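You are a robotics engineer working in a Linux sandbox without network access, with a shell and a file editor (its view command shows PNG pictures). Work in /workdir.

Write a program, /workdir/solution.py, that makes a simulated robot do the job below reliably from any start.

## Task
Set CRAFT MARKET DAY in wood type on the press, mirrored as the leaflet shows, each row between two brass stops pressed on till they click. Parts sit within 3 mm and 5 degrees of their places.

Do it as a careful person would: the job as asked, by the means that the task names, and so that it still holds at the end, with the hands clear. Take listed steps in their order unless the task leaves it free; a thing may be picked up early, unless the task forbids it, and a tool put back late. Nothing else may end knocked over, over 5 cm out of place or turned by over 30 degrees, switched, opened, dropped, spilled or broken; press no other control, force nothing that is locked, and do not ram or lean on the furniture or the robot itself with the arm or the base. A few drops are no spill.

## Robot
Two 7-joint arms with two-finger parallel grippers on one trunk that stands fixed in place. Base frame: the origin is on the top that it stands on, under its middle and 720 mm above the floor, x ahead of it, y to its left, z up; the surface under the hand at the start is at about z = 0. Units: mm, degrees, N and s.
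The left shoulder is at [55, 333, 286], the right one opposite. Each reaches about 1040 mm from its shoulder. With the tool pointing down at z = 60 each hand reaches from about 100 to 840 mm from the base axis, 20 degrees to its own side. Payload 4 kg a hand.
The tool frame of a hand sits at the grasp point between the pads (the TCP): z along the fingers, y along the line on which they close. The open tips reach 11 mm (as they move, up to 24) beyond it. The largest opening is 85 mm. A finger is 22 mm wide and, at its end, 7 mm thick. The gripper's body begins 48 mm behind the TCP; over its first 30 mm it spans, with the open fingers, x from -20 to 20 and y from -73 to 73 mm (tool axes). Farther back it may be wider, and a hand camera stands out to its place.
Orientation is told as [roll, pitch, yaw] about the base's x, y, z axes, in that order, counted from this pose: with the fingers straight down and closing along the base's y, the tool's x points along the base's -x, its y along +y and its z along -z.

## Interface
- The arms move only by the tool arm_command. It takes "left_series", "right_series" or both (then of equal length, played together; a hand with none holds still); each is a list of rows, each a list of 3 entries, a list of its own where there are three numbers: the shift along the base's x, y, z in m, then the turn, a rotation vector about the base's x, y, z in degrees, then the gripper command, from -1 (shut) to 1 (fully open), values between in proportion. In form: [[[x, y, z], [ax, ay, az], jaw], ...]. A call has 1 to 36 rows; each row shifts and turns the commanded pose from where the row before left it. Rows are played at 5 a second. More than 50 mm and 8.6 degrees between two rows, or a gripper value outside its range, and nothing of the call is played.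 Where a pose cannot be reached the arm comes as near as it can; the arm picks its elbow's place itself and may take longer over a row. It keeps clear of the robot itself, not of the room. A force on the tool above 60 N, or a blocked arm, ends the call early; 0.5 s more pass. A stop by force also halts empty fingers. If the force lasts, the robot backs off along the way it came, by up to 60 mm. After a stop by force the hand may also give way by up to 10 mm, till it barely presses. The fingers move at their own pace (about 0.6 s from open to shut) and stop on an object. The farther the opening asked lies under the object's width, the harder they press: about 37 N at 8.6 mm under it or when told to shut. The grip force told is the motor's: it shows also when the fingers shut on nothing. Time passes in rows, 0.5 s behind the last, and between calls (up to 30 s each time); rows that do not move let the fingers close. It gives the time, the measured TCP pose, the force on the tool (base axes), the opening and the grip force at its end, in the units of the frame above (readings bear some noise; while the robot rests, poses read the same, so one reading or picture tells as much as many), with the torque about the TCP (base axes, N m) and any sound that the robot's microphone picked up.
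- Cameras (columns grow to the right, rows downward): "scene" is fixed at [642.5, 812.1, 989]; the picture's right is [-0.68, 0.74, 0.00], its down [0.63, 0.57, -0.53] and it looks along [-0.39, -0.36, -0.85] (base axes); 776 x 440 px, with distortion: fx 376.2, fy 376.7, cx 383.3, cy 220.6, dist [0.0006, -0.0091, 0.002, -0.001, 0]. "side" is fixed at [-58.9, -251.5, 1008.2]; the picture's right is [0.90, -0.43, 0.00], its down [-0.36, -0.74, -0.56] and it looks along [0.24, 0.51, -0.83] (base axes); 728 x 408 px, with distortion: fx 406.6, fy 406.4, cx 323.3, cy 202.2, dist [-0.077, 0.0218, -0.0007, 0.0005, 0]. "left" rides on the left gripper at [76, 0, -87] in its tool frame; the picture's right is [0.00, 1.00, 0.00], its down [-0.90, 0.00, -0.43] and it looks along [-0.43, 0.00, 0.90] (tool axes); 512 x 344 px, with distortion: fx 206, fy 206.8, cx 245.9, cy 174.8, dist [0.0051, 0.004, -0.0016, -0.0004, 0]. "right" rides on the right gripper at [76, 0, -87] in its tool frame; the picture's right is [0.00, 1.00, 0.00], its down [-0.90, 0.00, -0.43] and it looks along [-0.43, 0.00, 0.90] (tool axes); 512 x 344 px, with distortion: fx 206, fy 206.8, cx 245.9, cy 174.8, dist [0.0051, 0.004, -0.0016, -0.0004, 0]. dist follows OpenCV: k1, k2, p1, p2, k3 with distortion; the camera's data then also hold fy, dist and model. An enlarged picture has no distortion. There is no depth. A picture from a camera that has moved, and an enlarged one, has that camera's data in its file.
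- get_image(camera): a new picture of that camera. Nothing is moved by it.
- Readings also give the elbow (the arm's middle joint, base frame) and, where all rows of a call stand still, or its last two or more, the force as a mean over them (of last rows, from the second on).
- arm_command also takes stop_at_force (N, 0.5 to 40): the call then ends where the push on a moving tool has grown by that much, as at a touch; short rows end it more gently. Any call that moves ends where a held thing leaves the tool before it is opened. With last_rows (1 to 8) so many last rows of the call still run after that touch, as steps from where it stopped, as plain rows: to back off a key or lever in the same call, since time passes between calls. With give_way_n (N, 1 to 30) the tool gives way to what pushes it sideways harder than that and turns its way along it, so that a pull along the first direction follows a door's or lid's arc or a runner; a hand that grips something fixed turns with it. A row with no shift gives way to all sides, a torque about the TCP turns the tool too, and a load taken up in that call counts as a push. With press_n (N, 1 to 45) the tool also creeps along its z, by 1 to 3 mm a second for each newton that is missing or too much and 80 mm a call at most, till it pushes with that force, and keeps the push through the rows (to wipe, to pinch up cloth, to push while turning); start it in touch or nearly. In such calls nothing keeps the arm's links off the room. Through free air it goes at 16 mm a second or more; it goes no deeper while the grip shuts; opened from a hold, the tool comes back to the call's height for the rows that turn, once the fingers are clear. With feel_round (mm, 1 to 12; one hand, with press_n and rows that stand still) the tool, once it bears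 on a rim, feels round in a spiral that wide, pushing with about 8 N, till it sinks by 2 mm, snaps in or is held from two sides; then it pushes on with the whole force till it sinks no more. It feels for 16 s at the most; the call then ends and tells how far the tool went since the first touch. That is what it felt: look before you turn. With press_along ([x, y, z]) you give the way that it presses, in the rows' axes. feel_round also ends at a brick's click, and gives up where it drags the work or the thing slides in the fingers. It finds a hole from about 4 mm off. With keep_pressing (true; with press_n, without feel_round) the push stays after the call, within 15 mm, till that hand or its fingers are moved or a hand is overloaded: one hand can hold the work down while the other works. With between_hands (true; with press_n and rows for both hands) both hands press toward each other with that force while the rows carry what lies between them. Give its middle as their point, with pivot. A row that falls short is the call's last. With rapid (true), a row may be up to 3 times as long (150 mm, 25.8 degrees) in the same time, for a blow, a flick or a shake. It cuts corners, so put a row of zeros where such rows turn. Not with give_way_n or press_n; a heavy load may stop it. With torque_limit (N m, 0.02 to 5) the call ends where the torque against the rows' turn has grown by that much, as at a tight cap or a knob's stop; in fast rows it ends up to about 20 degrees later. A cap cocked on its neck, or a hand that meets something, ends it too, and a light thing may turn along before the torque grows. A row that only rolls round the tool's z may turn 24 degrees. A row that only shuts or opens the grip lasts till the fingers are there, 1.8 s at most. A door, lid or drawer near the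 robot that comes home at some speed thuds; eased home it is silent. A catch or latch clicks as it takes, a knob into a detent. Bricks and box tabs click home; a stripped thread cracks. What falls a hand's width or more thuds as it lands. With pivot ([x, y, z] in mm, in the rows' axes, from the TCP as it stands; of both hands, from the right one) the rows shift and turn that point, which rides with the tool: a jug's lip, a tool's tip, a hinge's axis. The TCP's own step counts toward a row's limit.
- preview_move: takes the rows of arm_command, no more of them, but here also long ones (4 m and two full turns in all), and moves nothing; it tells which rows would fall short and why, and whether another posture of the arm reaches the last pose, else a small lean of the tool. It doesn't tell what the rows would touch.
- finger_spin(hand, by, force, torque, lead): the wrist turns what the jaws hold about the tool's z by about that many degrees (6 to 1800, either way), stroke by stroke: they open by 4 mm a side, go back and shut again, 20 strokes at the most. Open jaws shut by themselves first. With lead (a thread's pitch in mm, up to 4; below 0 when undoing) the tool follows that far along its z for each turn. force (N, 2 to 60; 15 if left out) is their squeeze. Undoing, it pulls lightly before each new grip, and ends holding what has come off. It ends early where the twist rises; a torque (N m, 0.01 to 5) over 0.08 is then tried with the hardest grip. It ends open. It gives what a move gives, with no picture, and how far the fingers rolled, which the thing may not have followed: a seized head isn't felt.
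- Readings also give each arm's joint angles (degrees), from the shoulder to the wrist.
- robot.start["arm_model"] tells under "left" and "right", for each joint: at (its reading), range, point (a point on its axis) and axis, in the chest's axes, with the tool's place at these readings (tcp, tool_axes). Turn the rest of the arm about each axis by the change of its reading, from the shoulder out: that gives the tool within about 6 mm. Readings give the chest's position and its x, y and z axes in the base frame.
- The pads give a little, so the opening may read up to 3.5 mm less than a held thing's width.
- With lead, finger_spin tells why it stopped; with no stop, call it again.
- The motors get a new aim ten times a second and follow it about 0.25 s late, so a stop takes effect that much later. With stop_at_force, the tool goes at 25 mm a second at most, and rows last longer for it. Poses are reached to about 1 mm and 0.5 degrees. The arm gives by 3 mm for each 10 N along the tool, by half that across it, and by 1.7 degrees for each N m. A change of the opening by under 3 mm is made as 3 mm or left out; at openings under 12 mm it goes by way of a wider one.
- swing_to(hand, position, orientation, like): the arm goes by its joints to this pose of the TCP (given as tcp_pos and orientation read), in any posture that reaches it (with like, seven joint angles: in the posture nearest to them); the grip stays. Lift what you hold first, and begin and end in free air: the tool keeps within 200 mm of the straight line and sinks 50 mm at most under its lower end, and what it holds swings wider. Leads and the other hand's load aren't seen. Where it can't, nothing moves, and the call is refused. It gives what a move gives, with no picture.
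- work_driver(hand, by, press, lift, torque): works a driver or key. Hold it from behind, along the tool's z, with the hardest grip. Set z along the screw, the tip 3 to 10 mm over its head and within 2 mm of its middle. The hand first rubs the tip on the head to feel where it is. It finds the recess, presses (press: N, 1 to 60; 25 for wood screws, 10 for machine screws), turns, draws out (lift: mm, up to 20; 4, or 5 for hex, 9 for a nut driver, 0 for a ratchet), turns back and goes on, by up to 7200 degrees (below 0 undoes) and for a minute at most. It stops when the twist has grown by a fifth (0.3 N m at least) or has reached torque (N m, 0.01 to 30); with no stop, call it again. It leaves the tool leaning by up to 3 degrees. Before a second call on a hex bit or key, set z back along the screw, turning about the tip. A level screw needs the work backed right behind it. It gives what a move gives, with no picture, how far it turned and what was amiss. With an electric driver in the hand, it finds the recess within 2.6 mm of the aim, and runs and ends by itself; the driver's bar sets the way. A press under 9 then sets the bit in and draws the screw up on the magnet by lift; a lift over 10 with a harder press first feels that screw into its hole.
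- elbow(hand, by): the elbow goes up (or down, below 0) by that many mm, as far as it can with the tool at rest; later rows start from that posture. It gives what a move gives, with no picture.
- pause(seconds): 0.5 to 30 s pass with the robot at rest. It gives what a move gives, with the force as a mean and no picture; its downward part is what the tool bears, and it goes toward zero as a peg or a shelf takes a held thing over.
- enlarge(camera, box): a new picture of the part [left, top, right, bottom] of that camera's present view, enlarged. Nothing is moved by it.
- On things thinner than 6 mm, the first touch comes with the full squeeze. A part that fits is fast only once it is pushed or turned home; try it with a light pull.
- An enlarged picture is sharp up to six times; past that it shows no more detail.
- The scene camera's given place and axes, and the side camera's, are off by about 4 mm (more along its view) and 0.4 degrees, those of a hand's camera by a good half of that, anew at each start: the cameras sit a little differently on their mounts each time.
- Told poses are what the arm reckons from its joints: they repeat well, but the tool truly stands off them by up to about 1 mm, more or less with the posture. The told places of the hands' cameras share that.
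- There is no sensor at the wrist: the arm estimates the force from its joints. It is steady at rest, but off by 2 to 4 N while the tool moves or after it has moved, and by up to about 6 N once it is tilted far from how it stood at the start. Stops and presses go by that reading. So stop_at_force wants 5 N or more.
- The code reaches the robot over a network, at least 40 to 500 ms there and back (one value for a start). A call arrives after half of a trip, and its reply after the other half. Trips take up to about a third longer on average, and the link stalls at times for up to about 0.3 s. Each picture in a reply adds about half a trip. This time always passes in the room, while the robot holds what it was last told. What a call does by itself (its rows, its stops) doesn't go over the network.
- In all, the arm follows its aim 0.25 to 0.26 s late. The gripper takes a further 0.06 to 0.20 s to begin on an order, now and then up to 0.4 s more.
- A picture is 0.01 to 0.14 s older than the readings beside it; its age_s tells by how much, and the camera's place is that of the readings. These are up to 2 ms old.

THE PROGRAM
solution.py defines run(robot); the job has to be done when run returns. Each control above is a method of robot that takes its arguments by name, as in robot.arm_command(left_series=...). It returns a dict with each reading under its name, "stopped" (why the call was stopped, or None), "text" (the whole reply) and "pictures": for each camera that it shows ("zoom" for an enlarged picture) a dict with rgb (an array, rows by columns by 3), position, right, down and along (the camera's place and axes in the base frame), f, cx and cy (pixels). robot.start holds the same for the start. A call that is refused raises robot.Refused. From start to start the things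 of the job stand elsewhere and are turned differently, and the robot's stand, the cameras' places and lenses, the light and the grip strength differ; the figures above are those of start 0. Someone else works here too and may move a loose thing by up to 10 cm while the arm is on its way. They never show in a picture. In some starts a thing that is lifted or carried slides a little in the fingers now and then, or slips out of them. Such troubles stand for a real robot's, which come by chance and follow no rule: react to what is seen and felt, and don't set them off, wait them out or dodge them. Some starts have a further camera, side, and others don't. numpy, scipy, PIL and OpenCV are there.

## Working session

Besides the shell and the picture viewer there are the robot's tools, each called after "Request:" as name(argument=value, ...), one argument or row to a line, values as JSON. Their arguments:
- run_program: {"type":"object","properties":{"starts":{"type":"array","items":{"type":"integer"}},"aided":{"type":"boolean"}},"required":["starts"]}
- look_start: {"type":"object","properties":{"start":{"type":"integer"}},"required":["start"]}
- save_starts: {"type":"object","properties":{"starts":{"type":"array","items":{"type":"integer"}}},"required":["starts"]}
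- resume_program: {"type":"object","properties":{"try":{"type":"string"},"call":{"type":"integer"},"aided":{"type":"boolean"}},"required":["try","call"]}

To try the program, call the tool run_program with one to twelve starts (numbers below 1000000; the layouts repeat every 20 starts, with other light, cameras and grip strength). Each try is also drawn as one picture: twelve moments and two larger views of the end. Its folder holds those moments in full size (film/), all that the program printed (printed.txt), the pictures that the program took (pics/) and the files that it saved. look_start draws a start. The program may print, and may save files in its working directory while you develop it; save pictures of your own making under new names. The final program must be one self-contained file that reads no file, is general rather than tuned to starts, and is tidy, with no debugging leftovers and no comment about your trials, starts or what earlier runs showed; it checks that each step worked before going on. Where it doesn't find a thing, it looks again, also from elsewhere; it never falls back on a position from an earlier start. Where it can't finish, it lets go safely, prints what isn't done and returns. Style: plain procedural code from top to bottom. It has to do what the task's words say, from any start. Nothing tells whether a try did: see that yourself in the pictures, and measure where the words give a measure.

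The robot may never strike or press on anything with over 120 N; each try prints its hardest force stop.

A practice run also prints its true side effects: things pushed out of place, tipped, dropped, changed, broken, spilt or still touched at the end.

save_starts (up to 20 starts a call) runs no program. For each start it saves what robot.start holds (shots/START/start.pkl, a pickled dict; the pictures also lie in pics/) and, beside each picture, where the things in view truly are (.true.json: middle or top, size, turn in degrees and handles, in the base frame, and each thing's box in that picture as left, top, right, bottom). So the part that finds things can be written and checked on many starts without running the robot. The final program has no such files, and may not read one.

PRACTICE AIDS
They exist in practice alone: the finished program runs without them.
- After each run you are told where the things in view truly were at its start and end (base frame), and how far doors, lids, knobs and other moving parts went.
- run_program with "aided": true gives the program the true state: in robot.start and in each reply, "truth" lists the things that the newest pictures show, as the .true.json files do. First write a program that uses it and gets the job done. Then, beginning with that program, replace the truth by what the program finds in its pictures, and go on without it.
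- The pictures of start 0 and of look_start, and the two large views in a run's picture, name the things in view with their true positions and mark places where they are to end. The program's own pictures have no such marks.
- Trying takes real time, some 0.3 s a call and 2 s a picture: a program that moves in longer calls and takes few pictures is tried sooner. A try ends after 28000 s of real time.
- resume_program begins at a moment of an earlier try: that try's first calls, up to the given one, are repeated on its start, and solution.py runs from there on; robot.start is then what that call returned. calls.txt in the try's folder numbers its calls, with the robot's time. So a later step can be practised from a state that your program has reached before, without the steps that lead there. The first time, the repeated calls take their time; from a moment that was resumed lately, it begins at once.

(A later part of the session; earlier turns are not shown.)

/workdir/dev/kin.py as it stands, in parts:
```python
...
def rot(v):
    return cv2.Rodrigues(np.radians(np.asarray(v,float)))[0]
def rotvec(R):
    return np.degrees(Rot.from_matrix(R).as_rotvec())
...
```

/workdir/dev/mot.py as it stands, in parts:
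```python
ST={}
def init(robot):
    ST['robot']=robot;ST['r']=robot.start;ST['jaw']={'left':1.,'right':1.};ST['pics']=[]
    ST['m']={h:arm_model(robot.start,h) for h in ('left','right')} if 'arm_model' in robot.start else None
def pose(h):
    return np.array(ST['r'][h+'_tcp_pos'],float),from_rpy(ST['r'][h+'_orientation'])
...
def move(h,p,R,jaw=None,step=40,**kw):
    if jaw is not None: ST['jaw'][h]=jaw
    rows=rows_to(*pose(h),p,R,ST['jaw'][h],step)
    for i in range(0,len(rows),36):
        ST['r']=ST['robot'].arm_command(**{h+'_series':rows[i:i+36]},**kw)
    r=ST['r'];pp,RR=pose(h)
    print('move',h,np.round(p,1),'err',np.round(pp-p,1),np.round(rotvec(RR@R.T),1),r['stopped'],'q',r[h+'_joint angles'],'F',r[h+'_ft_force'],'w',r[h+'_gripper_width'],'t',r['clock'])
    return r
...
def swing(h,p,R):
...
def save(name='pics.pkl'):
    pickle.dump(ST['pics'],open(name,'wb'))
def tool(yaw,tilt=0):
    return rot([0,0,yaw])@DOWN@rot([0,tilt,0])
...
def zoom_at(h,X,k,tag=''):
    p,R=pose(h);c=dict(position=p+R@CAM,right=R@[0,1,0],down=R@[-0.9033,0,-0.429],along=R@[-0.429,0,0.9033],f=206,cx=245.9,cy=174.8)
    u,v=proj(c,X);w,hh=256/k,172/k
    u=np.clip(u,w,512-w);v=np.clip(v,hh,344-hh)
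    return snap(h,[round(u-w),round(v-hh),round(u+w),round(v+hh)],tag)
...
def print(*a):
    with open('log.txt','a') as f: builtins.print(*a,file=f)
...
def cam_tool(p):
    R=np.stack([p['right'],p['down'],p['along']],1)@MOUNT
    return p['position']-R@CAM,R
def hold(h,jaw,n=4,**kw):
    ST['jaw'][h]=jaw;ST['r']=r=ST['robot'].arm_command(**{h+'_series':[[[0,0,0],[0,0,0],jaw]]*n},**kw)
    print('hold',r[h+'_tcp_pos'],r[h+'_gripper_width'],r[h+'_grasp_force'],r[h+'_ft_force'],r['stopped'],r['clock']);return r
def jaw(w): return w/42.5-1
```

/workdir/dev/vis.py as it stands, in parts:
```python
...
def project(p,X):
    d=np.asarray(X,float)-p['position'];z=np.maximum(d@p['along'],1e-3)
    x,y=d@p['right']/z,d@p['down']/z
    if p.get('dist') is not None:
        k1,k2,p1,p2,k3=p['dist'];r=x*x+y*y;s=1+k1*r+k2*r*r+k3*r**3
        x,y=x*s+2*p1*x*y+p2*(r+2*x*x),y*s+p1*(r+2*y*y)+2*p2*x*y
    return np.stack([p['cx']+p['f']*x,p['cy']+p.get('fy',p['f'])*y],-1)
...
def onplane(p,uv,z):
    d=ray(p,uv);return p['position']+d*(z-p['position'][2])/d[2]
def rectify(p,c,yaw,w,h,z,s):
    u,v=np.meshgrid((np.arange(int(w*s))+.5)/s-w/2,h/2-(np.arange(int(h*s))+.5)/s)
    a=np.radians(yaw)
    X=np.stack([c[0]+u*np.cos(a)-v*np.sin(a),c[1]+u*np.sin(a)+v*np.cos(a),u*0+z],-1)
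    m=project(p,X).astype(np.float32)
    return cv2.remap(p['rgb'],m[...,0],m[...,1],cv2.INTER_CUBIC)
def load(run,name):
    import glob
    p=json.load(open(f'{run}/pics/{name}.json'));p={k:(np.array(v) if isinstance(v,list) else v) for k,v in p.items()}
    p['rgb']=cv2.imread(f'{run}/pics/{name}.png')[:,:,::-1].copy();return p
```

```bash
cd /workdir; grep -v -E "^(right_|chest|left_joint|left_elbow|left joints|left_orient)" runs/007_start18/log.txt | cut -c1-210; python3 -c "
import pickle,cv2,numpy as np
P=pickle.load(open('runs/007_start18/pics.pkl','rb'))
print([p['tag'] for p in P])
a=[cv2.resize(P[i]['rgb'][:,:,::-1],(512,344)) for i in (1,5,9,11,12,13,14,15,16,17,18,2)]
cv2.imwrite('dev/a.png',np.vstack([np.hstack(a[i:i+3]) for i in (0,3,6,9)]))
"
```

```text
move right [ 400 -250  330] err [-0.8 -0.3 -0.3] [ 0.1 -0.1  0. ] None q [-10.5, 6.9, -26.5, 95.8, 3.1, 78.0, 163.5] F [-0.5, 1.9, 0.8] w 85.2 t 1.7
swing left [380 100 250] err [ 0.3  0.  -0.1] [-0.1  0.2 -0.2] None q [35.1, 15.1, -0.3, 99.8, -0.2, 65.1, -125.1] [  36.   15.    0.  100.   -0.   65. -126.] 0.0 t 15.7
move left [349.5 -44.4 178.4] err [-0.8 -0.8 -0.4] [0.4 0.  0.3] None q [55.6, 35.0, -0.7, 83.0, 6.5, 70.7, -149.1] F [0.3, 1.4, 1.6] w 85.2 t 17.3
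  pic [-0.44 -1.95 -0.32] [0.2  0.02 0.27]
[348.7 -44.7 178.5] [0.0, 10.1, -89.8]
  pic [349.47 -45.71 178.62] [-3.000e-02  1.001e+01 -8.970e+01]
[348.7 -44.7 178.4] [0.0, 10.1, -89.8]
  pic [349.46 -45.7  178.51] [-4.000e-02  1.002e+01 -8.970e+01]
[348.7 -44.7 178.4] [0.0, 10.1, -89.8]
  pic [349.45 -45.7  178.51] [-4.000e-02  1.002e+01 -8.970e+01]
move left [349.5  62.7 199.1] err [0.5 0.7 0. ] [ 0.  -0.1  0.1] None q [4.1, 14.5, -25.0, 120.4, -26.7, 37.3, -97.8] F [0.7, 0.1, 1.1] w 85.2 t 22.8
  pic [ 0.79 -0.2   0.2 ] [-0.1  -0.11  0.16]
move left [ 349.5 -118.6  179.6] err [-0.1 53.4  5.8] [-17.8  -0.2  -0.2] None q [59.6, 41.0, 0.6, 71.9, 8.6, 82.0, -151.2] F [-0.3, 0.2, 0.6] w 85.2 t 24.9
  pic [ 0.49 52.44  5.73] [-17.88  -0.09  -0.14]
move left [381.   47.  220.7] err [-0.1 -0.3  0.3] [-0.1  0.1 -0.1] None q [3.4, 27.9, -35.0, 96.2, -5.1, 62.2, -82.9] F [0.1, -0.9, 0.1] w 85.2 t 27.1
  pic [ 0.67 -1.09  0.84] [-0.19  0.19  0.02]
move left [427.2   9.4 232.3] err [-0.5  0.3 -1.3] [ 0.4 -0.2 -0.1] None q [16.0, 48.8, -39.6, 60.6, 10.5, 95.9, -49.6] F [-0.3, 1.0, -0.1] w 85.2 t 29.2
  pic [-0.5  -0.65 -0.86] [ 0.37 -0.08  0.03]
move left [218.5   9.4 239. ] err [0.8 0.9 0.1] [-0.3  0.1  0. ] None q [65.8, 11.4, -26.9, 117.5, 41.1, 60.7, -115.8] F [1.0, 1.0, 2.5] w 85.2 t 31.5
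  pic [0.7  0.38 0.37] [-0.32  0.24 -0.03]
move left [307.2  51.7 238.3] err [ 0.7 -0.8  1.5] [ 0.1  0.1 -0.1] None q [130.6, 22.6, 105.1, 124.5, -38.5, 47.8, -139.9] F [-0.3, 1.1, 0.2] w 85.2 t 39.4
  pic [ 1.52 -1.61  1.9 ] [ 0.11  0.11 -0.08]
move left [290.6  19.8 238.3] err [0.1 1.6 0. ] [ 0.2 -0.4 -1.9] None q [129.5, 45.2, 107.7, 118.3, -44.5, 61.4, -175.2] F [0.1, 2.0, 0.6] w 85.2 t 41.1
  pic [1.33 0.91 0.3 ] [ 0.11 -0.45 -1.87]
move left [349.5 -21.  274.8] err [-0.5 -0.3 -0.4] [0.1 0.2 0. ] None q [90.7, 35.7, 67.5, 82.8, -28.3, 85.3, -113.7] F [-1.3, 0.2, 0.5] w 85.2 t 44.0
  pic [ 0.28 -1.2  -0.7 ] [-0.05  0.27  0.09]
hold [349.1, -21.1, 274.2] 0.0 26.1 [-1.2, 1.0, 0.5] None 46.1
move left [350 200  80] err [ 0.  -1.3  0. ] [0.1 0.  0.1] None q [63.4, 32.6, 54.0, 129.5, -44.1, 38.7, -67.1] F [-0.5, -0.2, 0.9] w 0.0 t 49.0
move left [350 200   0] err [ 0.5 -0.1 23.7] [0.1 0.1 0.1] stopped in row 3 (left hand): the force on the tool changed by as much as was asked; the commanded pose now lies on the row's line, as far along as the
clock: 52.3
left_tcp_pos: [350.5, 199.9, 23.7]
left_ft_force: [-0.5, 0.8, 3.4]
left_moment: [-0.1, 0.22, 0.02]
left_gripper_width: 0.0
left_grasp_force: 26.3
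stopped in row 3 (left hand): the force on the tool changed by as much as was asked; the commanded pose now lies on the row's line, as far along as the tool got
hold [349.5, 200.6, 23.7] 0.0 26.2 [0.0, -0.2, 1.4] None 54.4
move left [350 200  80] err [ 0.2 -0.3 -1. ] [0.  0.  0.1] None q [63.1, 32.7, 54.1, 129.8, -44.6, 38.6, -66.4] F [-0.4, 0.2, -1.3] w 0.0 t 55.4
move left [350  45  80] err [-0.6 -0.4  0.4] [0.3 0.  0.1] None q [80.8, 41.6, 54.7, 113.3, -44.9, 49.6, -91.4] F [-1.1, 1.0, 0.4] w 0.0 t 56.8
move left [350  45   0] err [ 0.4  0.2 43.6] [0.1 0.  0.1] stopped in row 2 (left hand): the force on the tool changed by as much as was asked; the commanded pose now lies on the row's line, as far along as the
clock: 59.2
left_tcp_pos: [350.4, 45.2, 43.6]
left_ft_force: [-0.2, 1.2, 3.1]
left_moment: [0.05, 0.18, 0.08]
left_gripper_width: 0.0
left_grasp_force: 25.9
stopped in row 2 (left hand): the force on the tool changed by as much as was asked; the commanded pose now lies on the row's line, as far along as the tool got
hold [350.4, 44.8, 43.6] 0.0 26.0 [0.0, 0.4, 2.3] None 60.5
move left [350  45  80] err [0.1 0.9 0.3] [-0.4  0.  -0.4] None q [79.8, 40.7, 53.6, 113.9, -45.0, 48.5, -90.3] F [0.0, 0.3, -0.3] w 0.0 t 61.5
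move left [633 215 120] err [ 0.3 -0.2 -0.2] [0.2 0.3 0.4] None q [39.9, 60.1, 66.1, 72.1, -53.5, 79.8, -144.2] F [-1.2, 0.0, 0.8] w 70.0 t 64.2
move left [633 215  26] err [0.3 0.3 0. ] [-0.3 -0.1 -0.2] None q [39.4, 67.0, 61.9, 76.9, -59.8, 70.6, -139.4] F [-1.2, 0.7, 0.8] w 70.0 t 65.4
hold [633.0, 215.1, 25.7] 50.8 35.8 [-1.3, 1.0, 0.8] None 67.1
clock: 67.1
left_tcp_pos: [633.0, 215.1, 25.7]
left_ft_force: [-1.3, 1.0, 0.8]
left_mean force: [-1.35, 0.98, 0.87]
left_moment: [-0.02, -0.01, 0.03]
left_gripper_width: 50.8
left_grasp_force: 35.8
move left [633 215  80] err [-0.7 -0.9  1.3] [ 0.2 -0.1 -0.2] None q [40.1, 62.4, 64.1, 74.9, -55.4, 75.2, -142.1] F [-0.4, 0.7, -0.1] w 50.8 t 68.2
move left [387.   81.4  80. ] err [-0.3  1.1 -1.7] [ 0.1 -0.5  0.1] None q [58.6, 34.4, 30.5, 112.8, -26.2, 39.3, -12.1] F [0.0, 0.0, 1.3] w 50.8 t 73.1
move left [387.   81.4  68. ] err [ 0.1  0.2 -0.6] [0.1 0.1 0.2] None q [57.4, 35.8, 29.2, 112.7, -27.3, 38.4, -11.2] F [-0.4, 0.9, 0.7] w 50.8 t 73.8
move left [387.   81.4  40. ] err [0.7 0.  9.5] [-0.2  0.  -0.1] stopped in row 1 (left hand): the force on the tool changed by as much as was asked; the commanded pose now lies on the row's line, as far along 
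clock: 75.7
left_tcp_pos: [387.7, 81.4, 49.5]
left_ft_force: [-0.9, 0.7, 0.2]
left_moment: [0.05, -0.06, 0.16]
left_gripper_width: 50.8
left_grasp_force: 35.9
stopped in row 1 (left hand): the force on the tool changed by as much as was asked; the commanded pose now lies on the row's line, as far along as the tool got
hold [387.7, 81.4, 49.5] 50.8 35.6 [-1.0, 0.8, 0.2] None 77.1
hold [387.7, 81.4, 49.5] 62.8 0.0 [-0.9, 0.7, 0.4] None 78.9
move left [387.   81.4 120. ] err [-0.4 -0.5  0.3] [-0.2 -0.1 -0.2] None q [60.0, 29.8, 32.3, 110.2, -21.9, 46.0, -15.4] F [-0.4, -0.6, -0.4] w 62.8 t 79.9
move left [138 184 150] err [ 0.   0.3 -0.5] [-0.3  0.2  0.4] None q [32.5, -4.0, -26.1, 145.2, -3.3, 38.3, -146.3] F [0.4, 0.0, 0.2] w 45.6 t 85.3
move left [250 100 250] err [ 0.7 -0.3  0.6] [ 0.   0.  -0.2] None q [29.4, 3.7, -21.8, 114.3, 1.5, 62.3, -141.6] F [-1.6, 0.7, 0.3] w 45.6 t 86.8
move left [380 100 380] err [ 0.4 -0.4 -0.2] [ 0.1 -0.1  0.3] None q [0.9, 7.4, 8.8, 115.0, -61.5, 80.6, -57.9] F [-1.3, 1.5, 0.3] w 45.6 t 89.3
move left [380 100 380] err [-1.3  0.1 -0.3] [ 0.   0.1 -0.1] None q [5.9, -19.8, -6.9, 137.4, -79.8, 29.8, -86.1] F [-2.3, 1.5, 2.8] w 45.6 t 91.2
move left [500 100 480] err [0.2 0.6 0.3] [-0.  -0.  -0.3] None q [2.7, 18.3, 11.3, 81.1, -62.5, 93.0, -77.7] F [-3.0, 1.1, 0.0] w 45.6 t 93.1
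move left [380 100 380] err [ 0.8 -0.1  0. ] [0.1 0.1 0.3] None q [38.5, 11.0, 3.8, 80.7, -0.7, 88.4, -125.0] F [-0.7, 0.7, 2.1] w 45.6 t 95.5
['all', 'all', 'all', 'all', 'all', 'all', 'all', 'all', 'all', 'open', 'shut', 'held', 'over', 'down', 'rel', 'after', 'room', 'room', 'room']
```

View /workdir/dev/a.png

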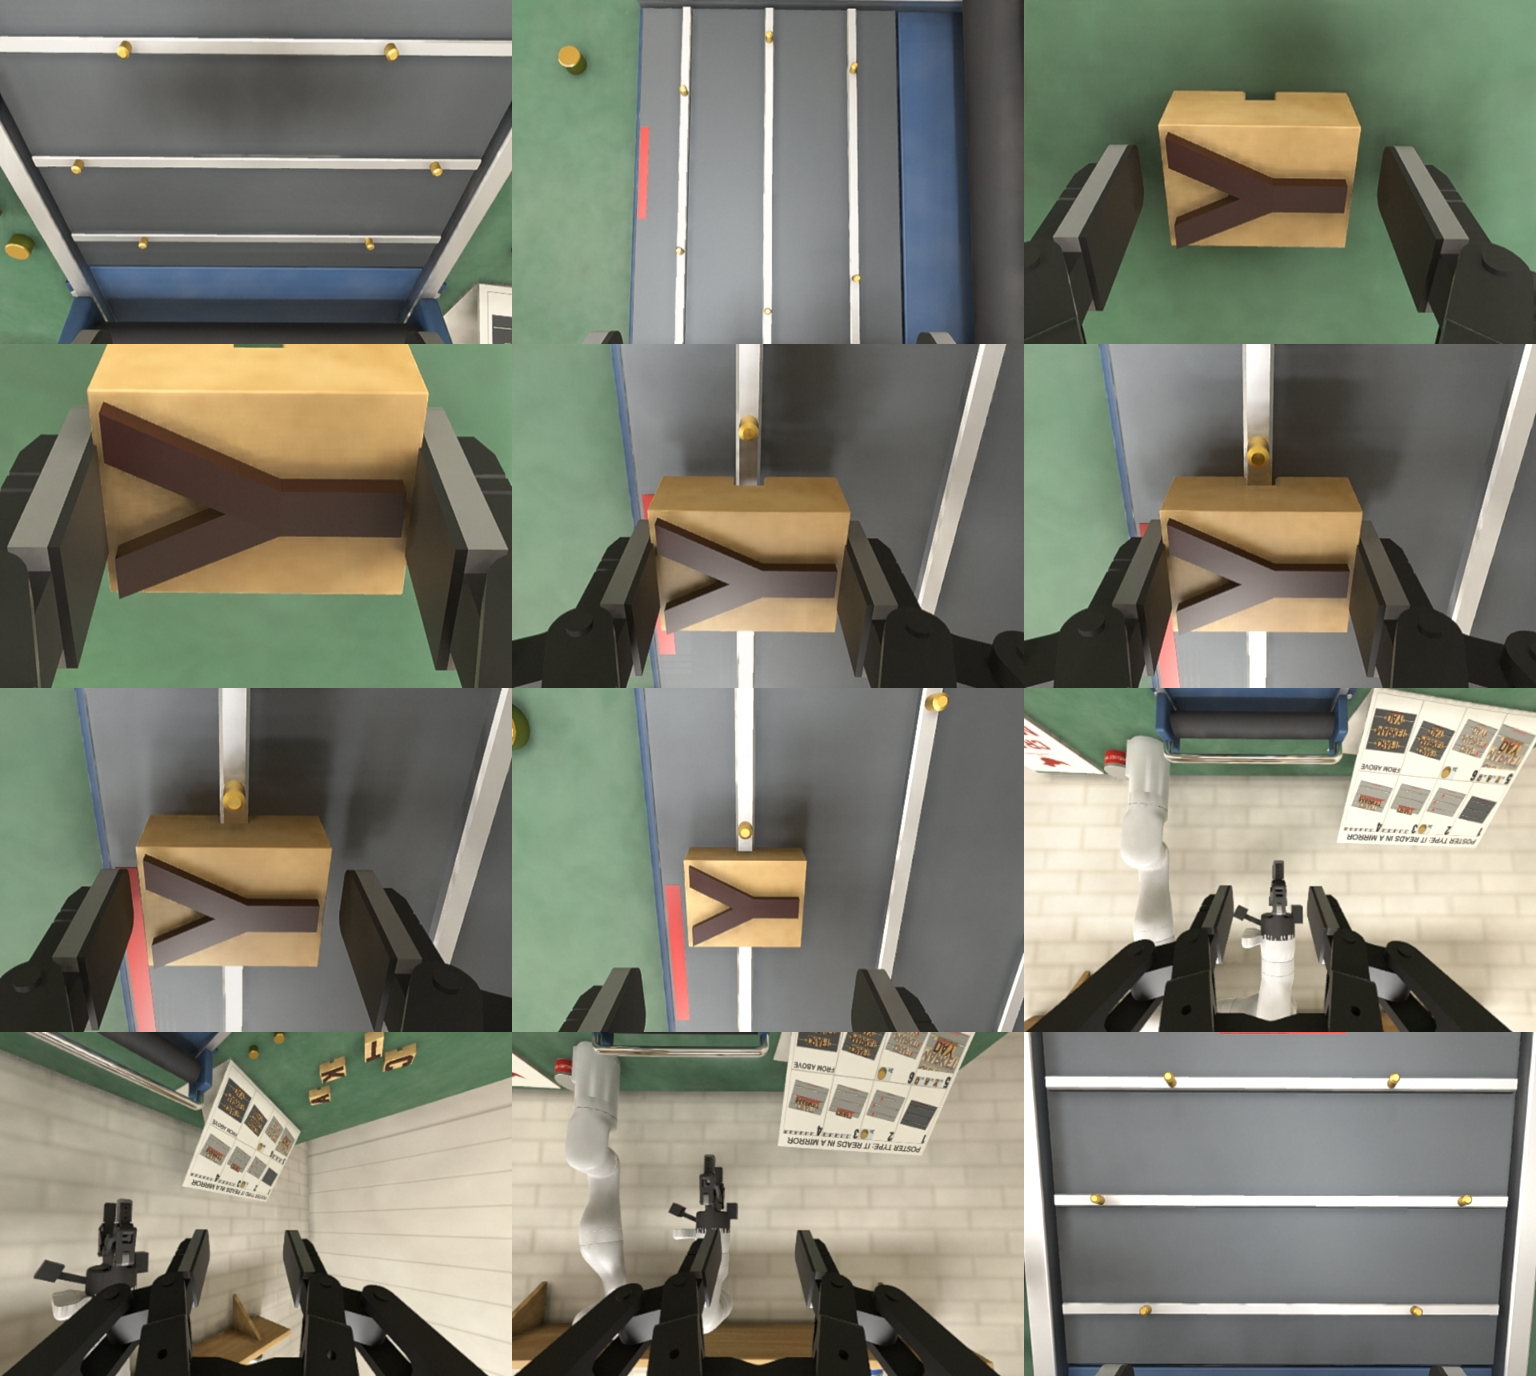

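```bash
cd /workdir; cat > dev/t4.py <<'E'
exec(open('dev/vis.py').read());exec(open('dev/kin.py').read())
from scipy.optimize import least_squares
P=[p for p in pickle.load(open('runs/006_start18/pics.pkl','rb'))+pickle.load(open('runs/007_start18/pics.pkl','rb')) if p['tag'][:3] in('pin','all')]
MOUNT=np.array([[0,1,0],[-0.9033,0,-0.429],[-0.429,0,0.9033]])
def cam(p,c):
    R=np.stack([p['right'],p['down'],p['along']],1)@MOUNT;q=dict(p);D=R@rot(c[3:6])@R.T
    q['position']=p['position']+R@c[:3]
    for k in('right','down','along'):q[k]=D@p[k]
    return q
ang=np.radians(np.arange(0,360,30));N=np.stack([np.cos(ang),np.sin(ang)],1)
a2=np.radians(np.arange(0,360,6));C=np.stack([np.cos(a2),np.sin(a2),0*a2],1)
obs=[];pins0=[(72,-89.5),(0,-116.5),(-72,-67.5),(-72,67.5),(0,116.5),(72,89.5)]
for k,p in enumerate(P):
    im=cv2.GaussianBlur(cv2.resize(p['rgb'],None,fx=4,fy=4,interpolation=cv2.INTER_CUBIC).astype(np.float32),(0,0),1)
    y=(im[...,0]-im[...,2])/(im[...,0]+im[...,2]+20)
    m=(y>0.22).astype(np.uint8);n,l,s,c=cv2.connectedComponentsWithStats(m)
    for i in range(6):
        X=np.array([349.5,9.4,29])+rot([0,0,-90])@[*pins0[i],0];uv=project(p,X);sc=p['f']/((X-p['position'])@p['along'])
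        if not(8<uv[0]<504 and 8<uv[1]<336) or n<2:continue
        d=np.linalg.norm(c[1:]/4-uv,axis=1)/sc+100*(s[1:,4]/16/sc**2<15);j=1+np.argmin(d)
        if d[j-1]>6:continue
        pts=(np.argwhere(l==j)[:,::-1]+.5)/4-.5
        obs.append((k,i,(pts@N.T).max(0)))
print(len(obs))
def res(v):
    c=v[:6];O=np.r_[v[6:8],0];Rp=rot([0,0,v[8]]);pitch,h0,h1,h2,zb,zt,r,ch,bl=v[9:18]
    pins=[(pitch,-h0),(0,-h1),(-pitch,-h2),(-pitch,h2),(0,h1),(pitch,h0)]
    S=np.vstack([C*r+[0,0,zb],C*r+[0,0,zt-ch],C*(r-ch)+[0,0,zt]])
    out=[];cs=[cam(p,c) for p in P]
    for k,i,sup in obs:
        uv=project(cs[k],O+Rp@[*pins[i],0]+S+v[18+3*k:21+3*k])
        out.append(((uv@N.T).max(0)+bl-sup)*2)
    return np.concatenate(out+[c[:3]/2,c[3:]/.25,[(ch-1)/.1],v[18:]/0.1])
v=np.r_[np.zeros(6),349,10,-90,72,89.5,116.5,67.5,24,33,3,1,0,np.zeros(3*len(P))]
s=least_squares(res,v,loss='soft_l1',max_nfev=25);print(s.x[:6],s.x[6:9],s.x[9:18]);print(s.x[18:].reshape(-1,3).T,np.std(s.fun))
pickle.dump(s.x,open('dev/ba18.pkl','wb'))
v=s.x
im=np.hstack([rectify(cam(P[i],v[:6]),v[6:8],v[8]-90,420,380,20,1.8) for i in (6,13)])
cv2.imwrite('dev/a.png',im[:,:,::-1])
for s in range(0,20,3):
    d=pickle.load(open(f'shots/{s}/start.pkl','rb'))
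    print([np.round(d['pictures'][h]['position']-(np.stack([d['pictures'][h][k] for k in('right','down','along')],1)@MOUNT)@[76,0,-87]-d[h+'_tcp_pos'],2) for h in('left','right')])
for p in pickle.load(open('runs/005_start5/pics.pkl','rb'))[:12]:
    print(p['cam'],p['position']-(np.stack([p[k] for k in('right','down','along')],1)@MOUNT)@[76,0,-87]-p['pose'][0],end='; ')
E
python3 dev/t4.py
```

```text
69
[-2.91 -0.64  3.57  0.05  0.35 -0.28] [350.56   9.32 -90.05] [ 72.12  89.91 117.17  68.43  25.25  33.82   3.03   1.    -0.6 ]
[[-0.07 -0.01 -0.16  0.02 -0.01 -0.44 -0.21  0.25  0.1  -0.01 -0.05  0.15 -0.06 -0.21  0.12  0.1   0.2   0.11  0.18 -0.28  0.09 -0.54 -0.68 -0.35  0.54  0.05 -0.69
   0.15 -0.02  0.23]
 [-0.06 -0.8  -0.05  0.02  0.48 -0.51 -0.02  0.27  0.18  0.25  0.06  0.2   0.01 -0.05  0.09  0.02  0.06 -0.02  0.26 -0.54  0.01 -0.48 -0.15  0.02 -0.18 -0.36  0.02
   0.04 -0.4   0.13]
 [ 0.02  0.05  0.02 -0.01 -0.04  0.03  0.02  0.02  0.03  0.   -0.02  0.02 -0.02  0.   -0.03 -0.02 -0.03 -0.02 -0.04  0.03 -0.03 -0.    0.05 -0.07  0.1  -0.32 -0.04
   0.12  0.01  0.01]] 1.4463857627360175
[array([-0.01,  0.5 , -0.1 ]), array([0.2 , 0.11, 0.4 ])]
[array([ 1.  , -0.74,  0.07]), array([ 0.45, -0.14,  0.44])]
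[array([-0.41, -0.22,  0.07]), array([0.11, 0.11, 0.38])]
[array([ 1.37, -0.28,  0.36]), array([ 0.84, -0.06,  0.83])]
[array([ 1.03, -0.95,  0.21]), array([0.56, 0.15, 0.73])]
[array([-0.02, -0.47, -0.43]), array([0.63, 0.02, 0.42])]
[array([ 1.16, -0.43, -0.06]), array([ 0.67, -0.09,  0.56])]
left [ 1.13  0.16 -0.07]; left [ 0.68  0.39 -0.19]; left [ 1.01  0.24 -0.05]; left [1.06 0.09 0.04]; left [ 1.27  0.02 -0.14]; right [1.08 0.11 0.22]; right [ 0.79 -0.06  0.38]; right [0.1  0.15 0.13]; right [0.67 0.05 0.41]; right [0.92 0.15 0.35]; right [0.68 0.34 0.25]; right [0.57 0.76 0.36]; 
```

View /workdir/dev/a.png

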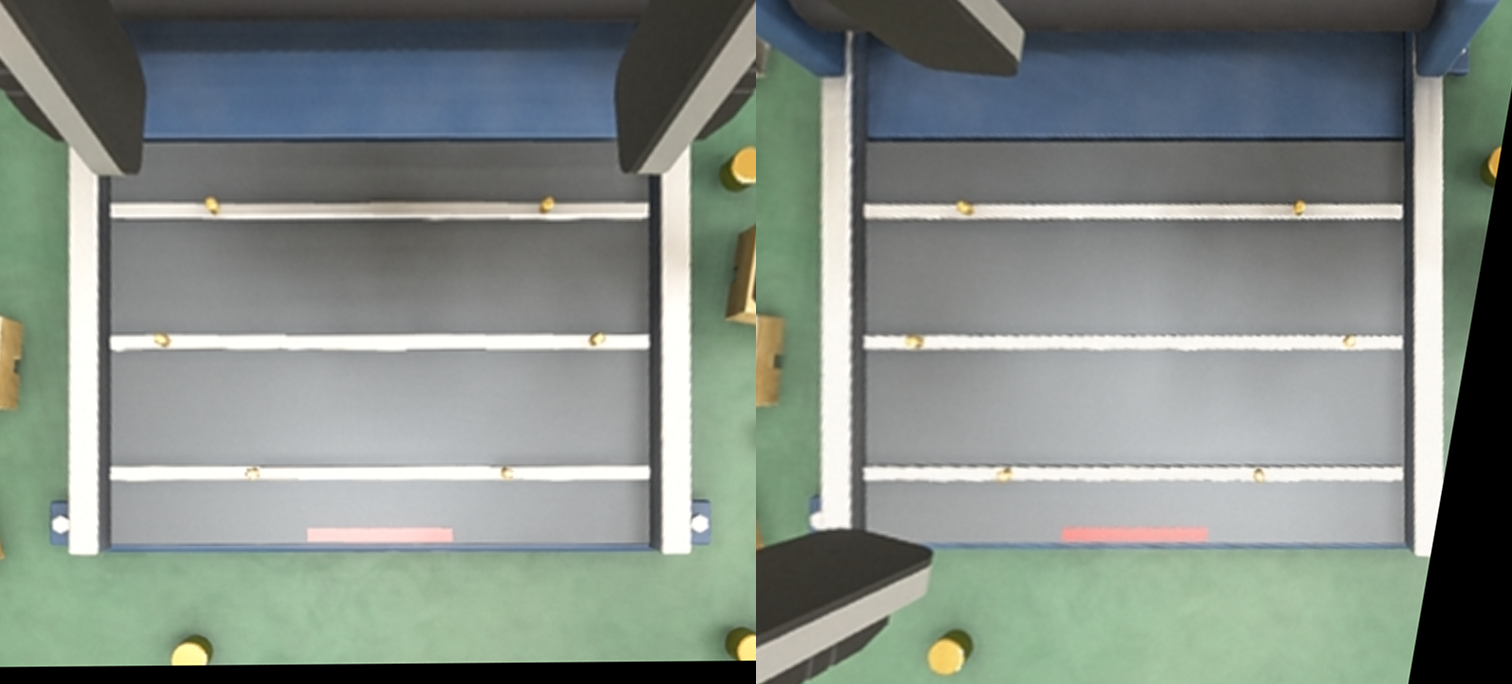

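```bash
cd /workdir; cat > dev/e4.py <<'E'
def blob(p,X,z):
    im=cv2.GaussianBlur(cv2.resize(p['rgb'],None,fx=2,fy=2,interpolation=cv2.INTER_CUBIC).astype(np.float32),(0,0),1)
    y=(im[...,0]-im[...,2])/(im[...,0]+im[...,2]+20)
    m=((y>0.22)&(im[...,0]>im[...,1])).astype(np.uint8);n,l,s,c=cv2.connectedComponentsWithStats(m)
    c=(c+.5)/2-.5
    j=1+np.argmin(np.linalg.norm(c[1:]-project(p,X),axis=1)+1000*(s[1:,4]<200))
    return onplane(p,c[j],z)
def rel(h,d,n=1,**kw):
    ST['r']=r=ST['robot'].arm_command(**{h+'_series':[[list(np.array(d)/1000/n),[0,0,0],ST['jaw'][h]]]*n},**kw);return r
def short(r): return ' | '.join(l for l in r['text'].split('\n') if not l.startswith(('right_','chest','left_joint','left_elbow','left joints','left_orient')))
def run(robot):
    init(robot)
    O=np.array([350.5,9.3,0.]);Rp=rot([0,0,-90])
    move('right',[400,-250,330],tool(0))
    h='left';R=tool(-180)
    pin=O+Rp@[-72,-68.3,29]
    swing(h,[380,100,250],R)
    move(h,[*pin[:2],70],R,jaw(40));cmd=np.array([*pin[:2],70.])
    for d in ([0,0,0],[.3,0,0],[.3,0,0],[.5,0,0],[-.5,0,0],[0,.3,0],[0,.3,0],[0,-.5,0],[0,0,20],[0,0,-20],[0,0,-10],[30,0,10],[-30,0,0],[0,0,0],[0,30,0],[0,-30,0]):
        rel(h,d);cmd+=d
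        p=zoom_at(h,pin,4,'small');t,RR=cam_tool(p)
        print(d,'read',pose(h)[0]-cmd,'cam',t-cmd,rotvec(RR@R.T),'pin',blob(p,pin,29)[:2]-pin[:2])
    ST['pics']=[]
    s=np.array([471,186,14.])
    move(h,[*s[:2],100],R,jaw(45))
    s=blob(zoom_at(h,s,3,'stop'),s,12);print(s)
    move(h,[*s[:2],26],R);s=blob(zoom_at(h,s,3,'stop'),s,12);print(s)
    print(short(hold(h,-1)));zoom_at(h,s,3,'shut')
    move(h,[*s[:2],90],R);move(h,[*pin[:2],90],R);move(h,[*pin[:2],66],R);zoom_at(h,pin+[0,0,10],3,'over')
    print(short(move(h,[*pin[:2],50],R,stop_at_force=6)));zoom_at(h,pin+[0,0,5],3,'touch')
    print(short(hold(h,-1,8,press_n=30,feel_round=3)));zoom_at(h,pin+[0,0,5],3,'pressed')
    print(short(hold(h,-1,8,press_n=45)));zoom_at(h,pin+[0,0,5],3,'pressed2')
    hold(h,jaw(35));move(h,[*pin[:2],90],R);zoom_at(h,pin,4,'after')
    move(h,[pin[0]-40,pin[1],70],tool(-180,-25));zoom_at(h,pin,3,'after')
    save()
E
cat dev/vis.py dev/kin.py dev/mot.py dev/e4.py > solution.py
```

```text
(no output)
```

Request:
run_program(
  starts=[18],
)

```text
start 18: the program ran to its end; ended at 52 s after 56 calls; force stops 0; side effects: none; picture: runs/008_start18/film.png
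truly, at the start (base frame, mm): wooden letter c middle [817.0, 111.0, 12.0], turned 161.0 degrees; wooden letter r middle [-55.0, -101.0, 12.0], turned -163.0 degrees; wooden letter a middle [582.0, 19.0, 12.0], turned 176.0 degrees; wooden letter f middle [-123.0, 12.0, 12.0], turned 163.0 degrees; wooden letter t middle [745.0, 83.0, 12.0], turned -105.0 degrees; wooden letter m middle [-20.0, 187.0, 12.0], turned 165.0 degrees; wooden letter a middle [821.0, -61.0, 12.0], turned 161.0 degrees; wooden letter r middle [-33.0, 112.0, 12.0], turned 164.0 degrees; wooden letter k middle [753.0, 1.0, 12.0], turned 165.0 degrees; wooden letter e middle [40.0, -87.0, 12.0], turned 93.0 degrees; wooden letter t middle [593.0, 113.0, 12.0], turned -163.0 degrees; wooden letter d middle [126.0, -29.0, 12.0], turned 171.0 degrees; wooden letter a middle [62.0, 167.0, 12.0], turned -172.0 degrees; wooden letter y middle [633.0, 215.0, 12.0], turned 166.0 degrees; brass stop middle [138.0, 184.0, 7.0], turned 143.0 degrees; brass stop middle [140.0, -92.0, 7.0], turned -153.0 degrees
truly, at the end (base frame, mm): wooden letter c middle [817.0, 111.0, 12.0], turned 161.0 degrees; wooden letter r middle [-55.0, -101.0, 12.0], turned -163.0 degrees; wooden letter a middle [582.0, 19.0, 12.0], turned 176.0 degrees; wooden letter f middle [-123.0, 12.0, 12.0], turned 163.0 degrees; wooden letter t middle [745.0, 83.0, 12.0], turned -105.0 degrees; wooden letter m middle [-20.0, 187.0, 12.0], turned 165.0 degrees; wooden letter a middle [821.0, -61.0, 12.0], turned 161.0 degrees; wooden letter r middle [-33.0, 112.0, 12.0], turned 164.0 degrees; wooden letter k middle [753.0, 1.0, 12.0], turned 165.0 degrees; wooden letter e middle [40.0, -87.0, 12.0], turned 93.0 degrees; wooden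 letter t middle [593.0, 113.0, 12.0], turned -163.0 degrees; wooden letter d middle [126.0, -29.0, 12.0], turned 171.0 degrees; wooden letter a middle [62.0, 167.0, 12.0], turned -172.0 degrees; wooden letter y middle [633.0, 215.0, 12.0], turned 166.0 degrees; brass stop middle [138.0, 184.0, 7.0], turned 143.0 degrees; brass stop middle [140.0, -92.0, 7.0], turned -153.0 degrees
```

```bash
cd /workdir; cat runs/008_start18/log.txt | cut -c1-480 | grep -v -E "^(move|hold|swing)"; python3 -c "
import pickle,cv2,numpy as np
P=pickle.load(open('runs/008_start18/pics.pkl','rb'))
print([p['tag'] for p in P])
a=[cv2.resize(P[i]['rgb'][:,:,::-1],(512,344)) for i in (2,3,4,6,7,8)]
cv2.imwrite('dev/a.png',np.vstack([np.hstack(a[i:i+3]) for i in (0,3)]))
"
```

```text
[0, 0, 0] read [-0.1  0.8  0.7] cam [0.1  0.27 0.85] [-0.    0.27  0.16] pin [ 0.51 -0.21]
[0.3, 0, 0] read [-0.4  0.8  0.7] cam [-0.21  0.3   0.76] [0.01 0.27 0.16] pin [ 0.56 -0.23]
[0.3, 0, 0] read [0.1 1.1 0.6] cam [0.41 0.29 0.65] [0.01 0.26 0.17] pin [ 0.43 -0.35]
[0.5, 0, 0] read [-0.5  1.1  0.6] cam [-0.08  0.29  0.65] [0.01 0.26 0.17] pin [ 0.51 -0.36]
[-0.5, 0, 0] read [0.1 1.1 0.7] cam [0.42 0.29 0.64] [0.01 0.25 0.17] pin [ 0.51 -0.33]
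[0, 0.3, 0] read [0.1 0.8 0.6] cam [ 0.42 -0.01  0.64] [0.01 0.25 0.17] pin [ 0.54 -0.35]
[0, 0.3, 0] read [0.1 0.5 0.7] cam [ 0.42 -0.31  0.64] [0.01 0.25 0.17] pin [ 0.49 -0.33]
[0, -0.5, 0] read [0.1 1.  0.6] cam [0.42 0.19 0.65] [0.01 0.26 0.17] pin [ 0.55 -0.36]
[0, 0, 20] read [-0.1  0.3  0.3] cam [-0.04 -0.38  0.6 ] [-0.05  0.22  0.16] pin [ 0.9  -0.74]
[0, 0, -20] read [0.1 1.1 0.5] cam [0.25 0.46 0.79] [0.05 0.3  0.16] pin [ 0.48 -0.4 ]
[0, 0, -10] read [-0.2  1.3  0.4] cam [0.2  0.61 0.45] [0.02 0.27 0.17] pin [ 0.26 -0.23]
[30, 0, 10] read [-0.2  1.2  1.2] cam [0.47 0.18 1.06] [0.   0.35 0.17] pin [ 1.33 -0.62]
[-30, 0, 0] read [0.2 1.3 1.1] cam [0.35 0.43 0.92] [-0.04  0.16  0.16] pin [ 0.31 -0.53]
[0, 0, 0] read [0.1 0.9 0.7] cam [0.29 0.09 0.76] [0.02 0.27 0.18] pin [ 0.4  -0.49]
[0, 30, 0] read [0.2 0.6 0.6] cam [ 0.28 -0.25  0.97] [-0.07  0.28  0.18] pin [ 0.62 -1.11]
[0, -30, 0] read [-0.6  0.9  0.7] cam [-0.22  0.41  0.87] [0.1  0.28 0.18] pin [ 0.41 -0.22]
[465.73 186.85  12.  ]
[468.42 187.05  12.  ]
clock: 33.0 | left_tcp_pos: [465.6, 186.4, 26.6] | left_ft_force: [0.3, 0.0, 0.2] | left_mean force: [0.28, -0.07, 0.38] | left_moment: [0.12, 0.19, 0.12] | left_gripper_width: 19.6 | left_grasp_force: 35.6
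clock: 38.0 | left_tcp_pos: [282.7, 81.3, 60.4] | left_ft_force: [-0.2, 2.0, 2.0] | left_moment: [-0.17, 0.02, -0.03] | left_gripper_width: 19.6 | left_grasp_force: 36.5 | stopped in row 1 (left hand): the force on the tool changed by as much as was asked; the commanded pose now lies on the row's line, as far along as the tool got
clock: 44.3 | left_tcp_pos: [278.2, 80.3, 52.3] | left_ft_force: [0.0, 0.4, 0.5] | left_mean force: [-1.47, 0.86, 11.49] | left_moment: [0.02, 0.08, -0.05] | left_gripper_width: 19.6 | left_grasp_force: 36.0 | the left tool went since the first touch: [-4.3, -0.7, -8.1] | stopped in row 8 (left hand): it sank and bears again, or is held from two sides; the commanded pose is now the measured one
clock: 46.6 | left_tcp_pos: [279.0, 79.9, 44.0] | left_ft_force: [-4.5, 7.1, 44.1] | left_mean force: [-3.26, 5.38, 33.31] | left_moment: [0.3, 0.22, 0.28] | left_gripper_width: 19.2 | left_grasp_force: 35.5
['stop', 'stop', 'shut', 'over', 'touch', 'pressed', 'pressed2', 'after', 'after']
```

View /workdir/dev/a.png

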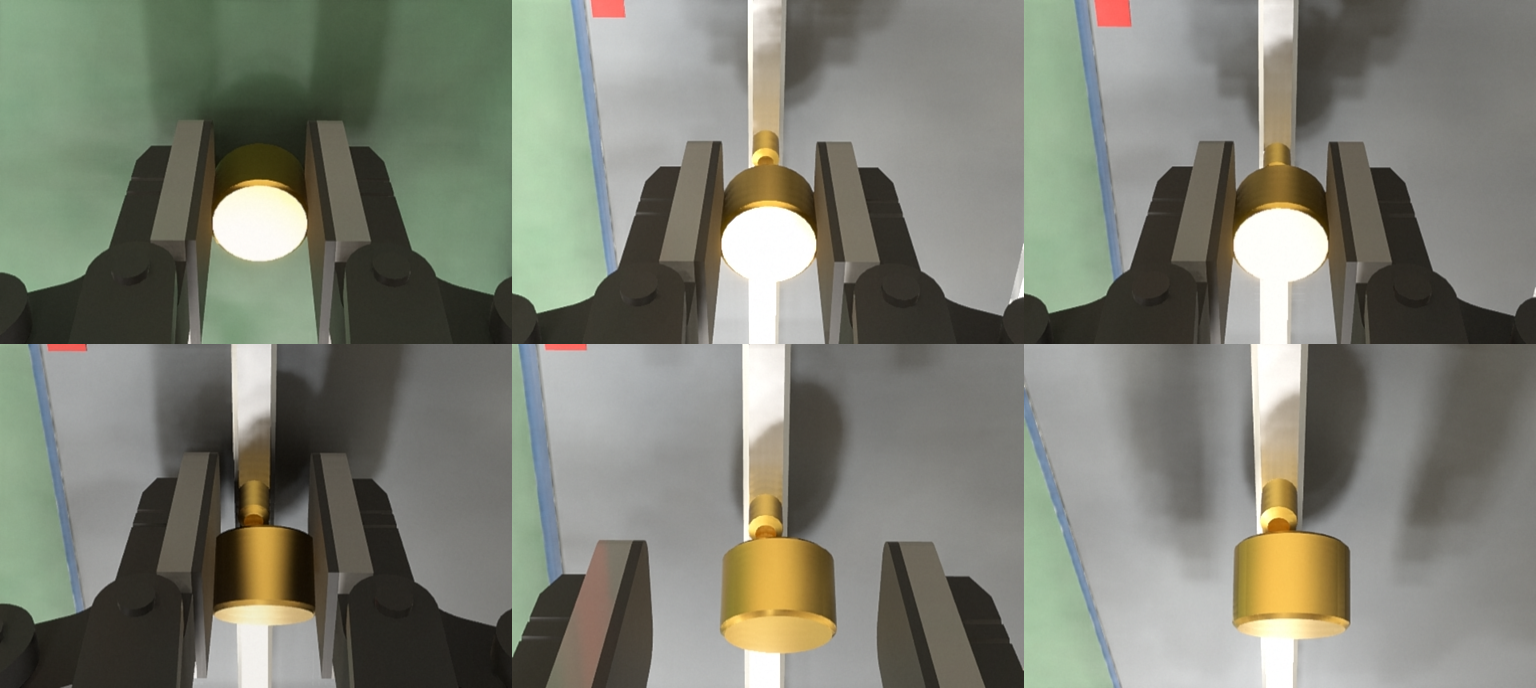

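```bash
cd /workdir; cat > dev/t5.py <<'E'
exec(open('dev/vis.py').read())
P=pickle.load(open('runs/005_start5/pics.pkl','rb'))
T={'c':(174,763,-53),'a':(377,640,-110),'t':(156,582,-72),'k':(274,697,-66),'y':(17,531,-86),'r':(306,-113,-40),'f':(223,-198,-73),'m':(134,-60,-101),'e':(413,-5,-80),'d':(247,31,-109)}
ims=[]
for p in P[:10]:
    x,y,a=T[p['tag']];S=20
    def blk(im):
        f=cv2.GaussianBlur(im.astype(np.float32),(0,0),2);r=f[...,0]
        m=((r>f[...,1]*0.93)&(r>90)).astype(np.uint8)
        m=cv2.morphologyEx(m,cv2.MORPH_OPEN,np.ones((5,5)))
        cs,_=cv2.findContours(m,cv2.RETR_EXTERNAL,cv2.CHAIN_APPROX_NONE)
        c=max(cs,key=cv2.contourArea);return cv2.minAreaRect(c),c
    for it in range(3):
        im=rectify(p,(x,y),a,60,62,20.3,S);(c,sz,an),cnt=blk(im)
        an=(an+45)%90-45
        u,v=(c[0]+.5)/S-30,31-(c[1]+.5)/S;t=np.radians(a)
        x+=u*np.cos(t)-v*np.sin(t);y+=u*np.sin(t)+v*np.cos(t);a-=an
    w,l=sorted(np.array(sz)/S);k=50.8/l
    im=rectify(p,(x,y),a,60,62,23.3,S)
    f=cv2.GaussianBlur(im.astype(np.float32),(0,0),1.5);g=f[...,1]
    inside=np.zeros(g.shape,np.uint8);inside[int((31-l/2+.8)*S):int((31+l/2-.8)*S),int((30-w/2+.8)*S):int((30+w/2-.8)*S)]=1
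    yb=(f[...,1]-f[...,2])/(f[...,1]+f[...,2])
    th=(np.percentile(yb[inside>0],15)+np.percentile(yb[inside>0],90))/2
    m=((yb<th)&(inside>0)&(g<185)).astype(np.uint8)
    m=cv2.morphologyEx(m,cv2.MORPH_OPEN,np.ones((3,3)))
    cs,_=cv2.findContours(m,cv2.RETR_CCOMP,cv2.CHAIN_APPROX_NONE)
    print(p['tag'],'size %.2f %.2f -> w %.2f'%(w,l,w*k),'pose %.1f %.1f %.1f'%(x,y,a))
    for c in cs:
        if cv2.contourArea(c)<3000:continue
        q=cv2.approxPolyDP(c,9,True)[:,0];cv2.polylines(im,[q],True,(0,0,255),3)
        print('   ',' '.join('%.1f,%.1f'%(((i+.5)/S-30)*k,(31-(j+.5)/S)*k) for i,j in q))
    ims.append(cv2.resize(im,None,fx=.25,fy=.25,interpolation=cv2.INTER_AREA))
cv2.imwrite('dev/a.png',np.vstack([np.hstack(ims[:5]),np.hstack(ims[5:])])[:,:,::-1])
E
python3 dev/t5.py
```

```text
c size 32.05 52.15 -> w 31.22 pose 175.9 762.3 -53.3
    -7.1,22.7 -13.2,16.7 -13.2,8.7 -5.6,8.5 -5.0,15.3 5.2,15.0 5.1,-14.6 -5.0,-14.7 -5.4,-8.1 -12.9,-8.0 -13.3,-16.3 -7.1,-22.5 7.4,-22.4 12.3,-17.7 13.4,-15.7 13.0,16.8 7.0,22.6
a size 43.05 52.95 -> w 41.30 pose 377.1 638.5 -109.6
    17.8,-1.7 18.2,-3.1 17.6,-3.2 17.7,-4.6 18.5,-5.3 17.6,-5.3 18.1,-21.5 19.0,-20.5 19.8,-20.7 18.8,-20.2 18.0,-20.8 19.8,-18.3 19.8,-3.6 19.0,-2.0 18.2,-2.6 18.4,-2.0
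    19.3,12.2 18.9,11.3 18.1,11.5 18.8,10.7 17.6,11.3 17.6,7.0 18.2,6.6 17.7,6.6 17.5,-0.8 18.3,-1.3 18.5,-0.6 18.6,-1.8 19.0,-1.1 19.5,-1.5 19.5,-2.9 19.8,-0.2 18.8,0.4 19.8,0.8 19.8,6.7 19.4,6.6 19.8,8.1 19.0,9.1 19.7,9.2 19.2,10.0 19.8,9.9
    -6.5,22.3 -18.1,-21.6 -10.2,-21.8 -7.2,-13.4 0.4,-13.2 4.7,-13.7 6.8,-21.8 15.3,-22.0 14.2,-15.5 3.7,22.2
    -1.5,9.1 2.7,-6.3 -5.5,-6.5 -4.6,-0.9
t size 30.05 53.20 -> w 28.69 pose 157.1 581.7 -71.9
    1.3,-24.2 13.5,-24.6 13.3,-23.9 11.3,-24.3 7.8,-23.5
    11.8,22.7 -11.8,22.5 -11.7,15.6 -4.5,15.5 -3.9,15.0 -4.2,-20.3 -3.7,-21.7 2.0,-21.8 4.0,-21.2 4.0,15.1 4.5,15.5 11.8,15.5
k size 38.35 52.25 -> w 37.29 pose 275.6 696.5 -66.1
    -15.5,22.6 -2.8,2.0 -15.9,-22.3 -6.4,-22.3 2.9,-6.2 8.1,-6.7 8.3,-22.5 15.9,-22.6 16.4,-18.1 16.1,22.3 8.4,22.3 7.9,3.0 7.8,3.9 6.5,3.9 -6.0,22.2
y size 45.45 52.75 -> w 43.77 pose 18.1 529.3 -85.9
    18.6,3.1 19.5,2.3 18.7,2.0 18.7,0.2 20.0,0.4 18.6,-0.1 18.5,-8.0 19.0,-8.2 18.5,-8.5 18.9,-10.5 18.4,-23.7 17.6,-24.2 10.3,-24.1 10.3,-24.6 21.1,-24.6 21.1,-1.5 20.5,-0.9 21.1,-0.9 21.1,1.3 20.3,1.2 21.1,2.2
    15.7,22.7 7.8,22.6 -1.6,5.7 -11.1,22.6 -18.9,22.7 -5.9,-3.1 -6.0,-21.2 -5.6,-21.8 2.8,-21.5 3.0,-2.4
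r size 33.62 51.54 -> w 33.13 pose 307.2 -112.6 -39.8
    -8.1,22.5 -14.0,16.5 -14.1,1.6 -8.4,-4.4 -5.0,-5.0 -13.8,-22.1 -5.4,-22.2 4.2,-4.7 6.3,-5.1 6.5,-22.1 13.9,-22.2 14.1,22.4
    6.4,15.0 6.2,3.2 -5.9,3.2 -5.9,15.1
f size 25.90 51.15 -> w 25.72 pose 224.3 -198.1 -72.9
    -9.7,22.5 -9.8,15.2 2.1,15.1 2.6,14.6 2.4,4.0 -6.9,3.6 -7.2,-3.5 2.4,-4.2 2.7,-22.5 10.2,-22.7 10.4,22.3
m size 46.30 51.05 -> w 46.07 pose 133.5 -59.7 -101.4
    -20.4,22.7 -20.6,-22.5 -12.7,-22.3 -12.3,8.5 -10.8,4.6 -11.0,3.6 -10.5,3.9 -3.7,-13.2 3.4,-13.7 4.3,-12.6 12.6,9.6 13.1,-22.4 20.6,-22.5 20.7,22.4 9.9,22.4 0.1,-3.0 -9.6,22.4
e size 27.50 51.10 -> w 27.34 pose 414.2 -5.1 -80.4
    -10.8,22.6 -10.9,15.3 3.5,14.8 3.3,4.1 -7.5,3.8 -8.0,2.5 -7.8,-3.7 2.9,-3.9 3.5,-8.8 3.1,-15.1 -11.2,-15.3 -11.3,-22.6 11.1,-22.8 11.3,22.3
d size 35.45 51.05 -> w 35.28 pose 248.6 31.7 -109.6
    -9.4,22.5 -15.2,16.6 -15.2,-16.8 -9.2,-22.8 15.3,-22.7 15.2,22.5
    -7.0,15.2 7.3,14.9 7.1,-15.0 -7.1,-14.8/workdir/dev/t5.py:22: RuntimeWarning: invalid value encountered in divide
  yb=(f[...,1]-f[...,2])/(f[...,1]+f[...,2])
```

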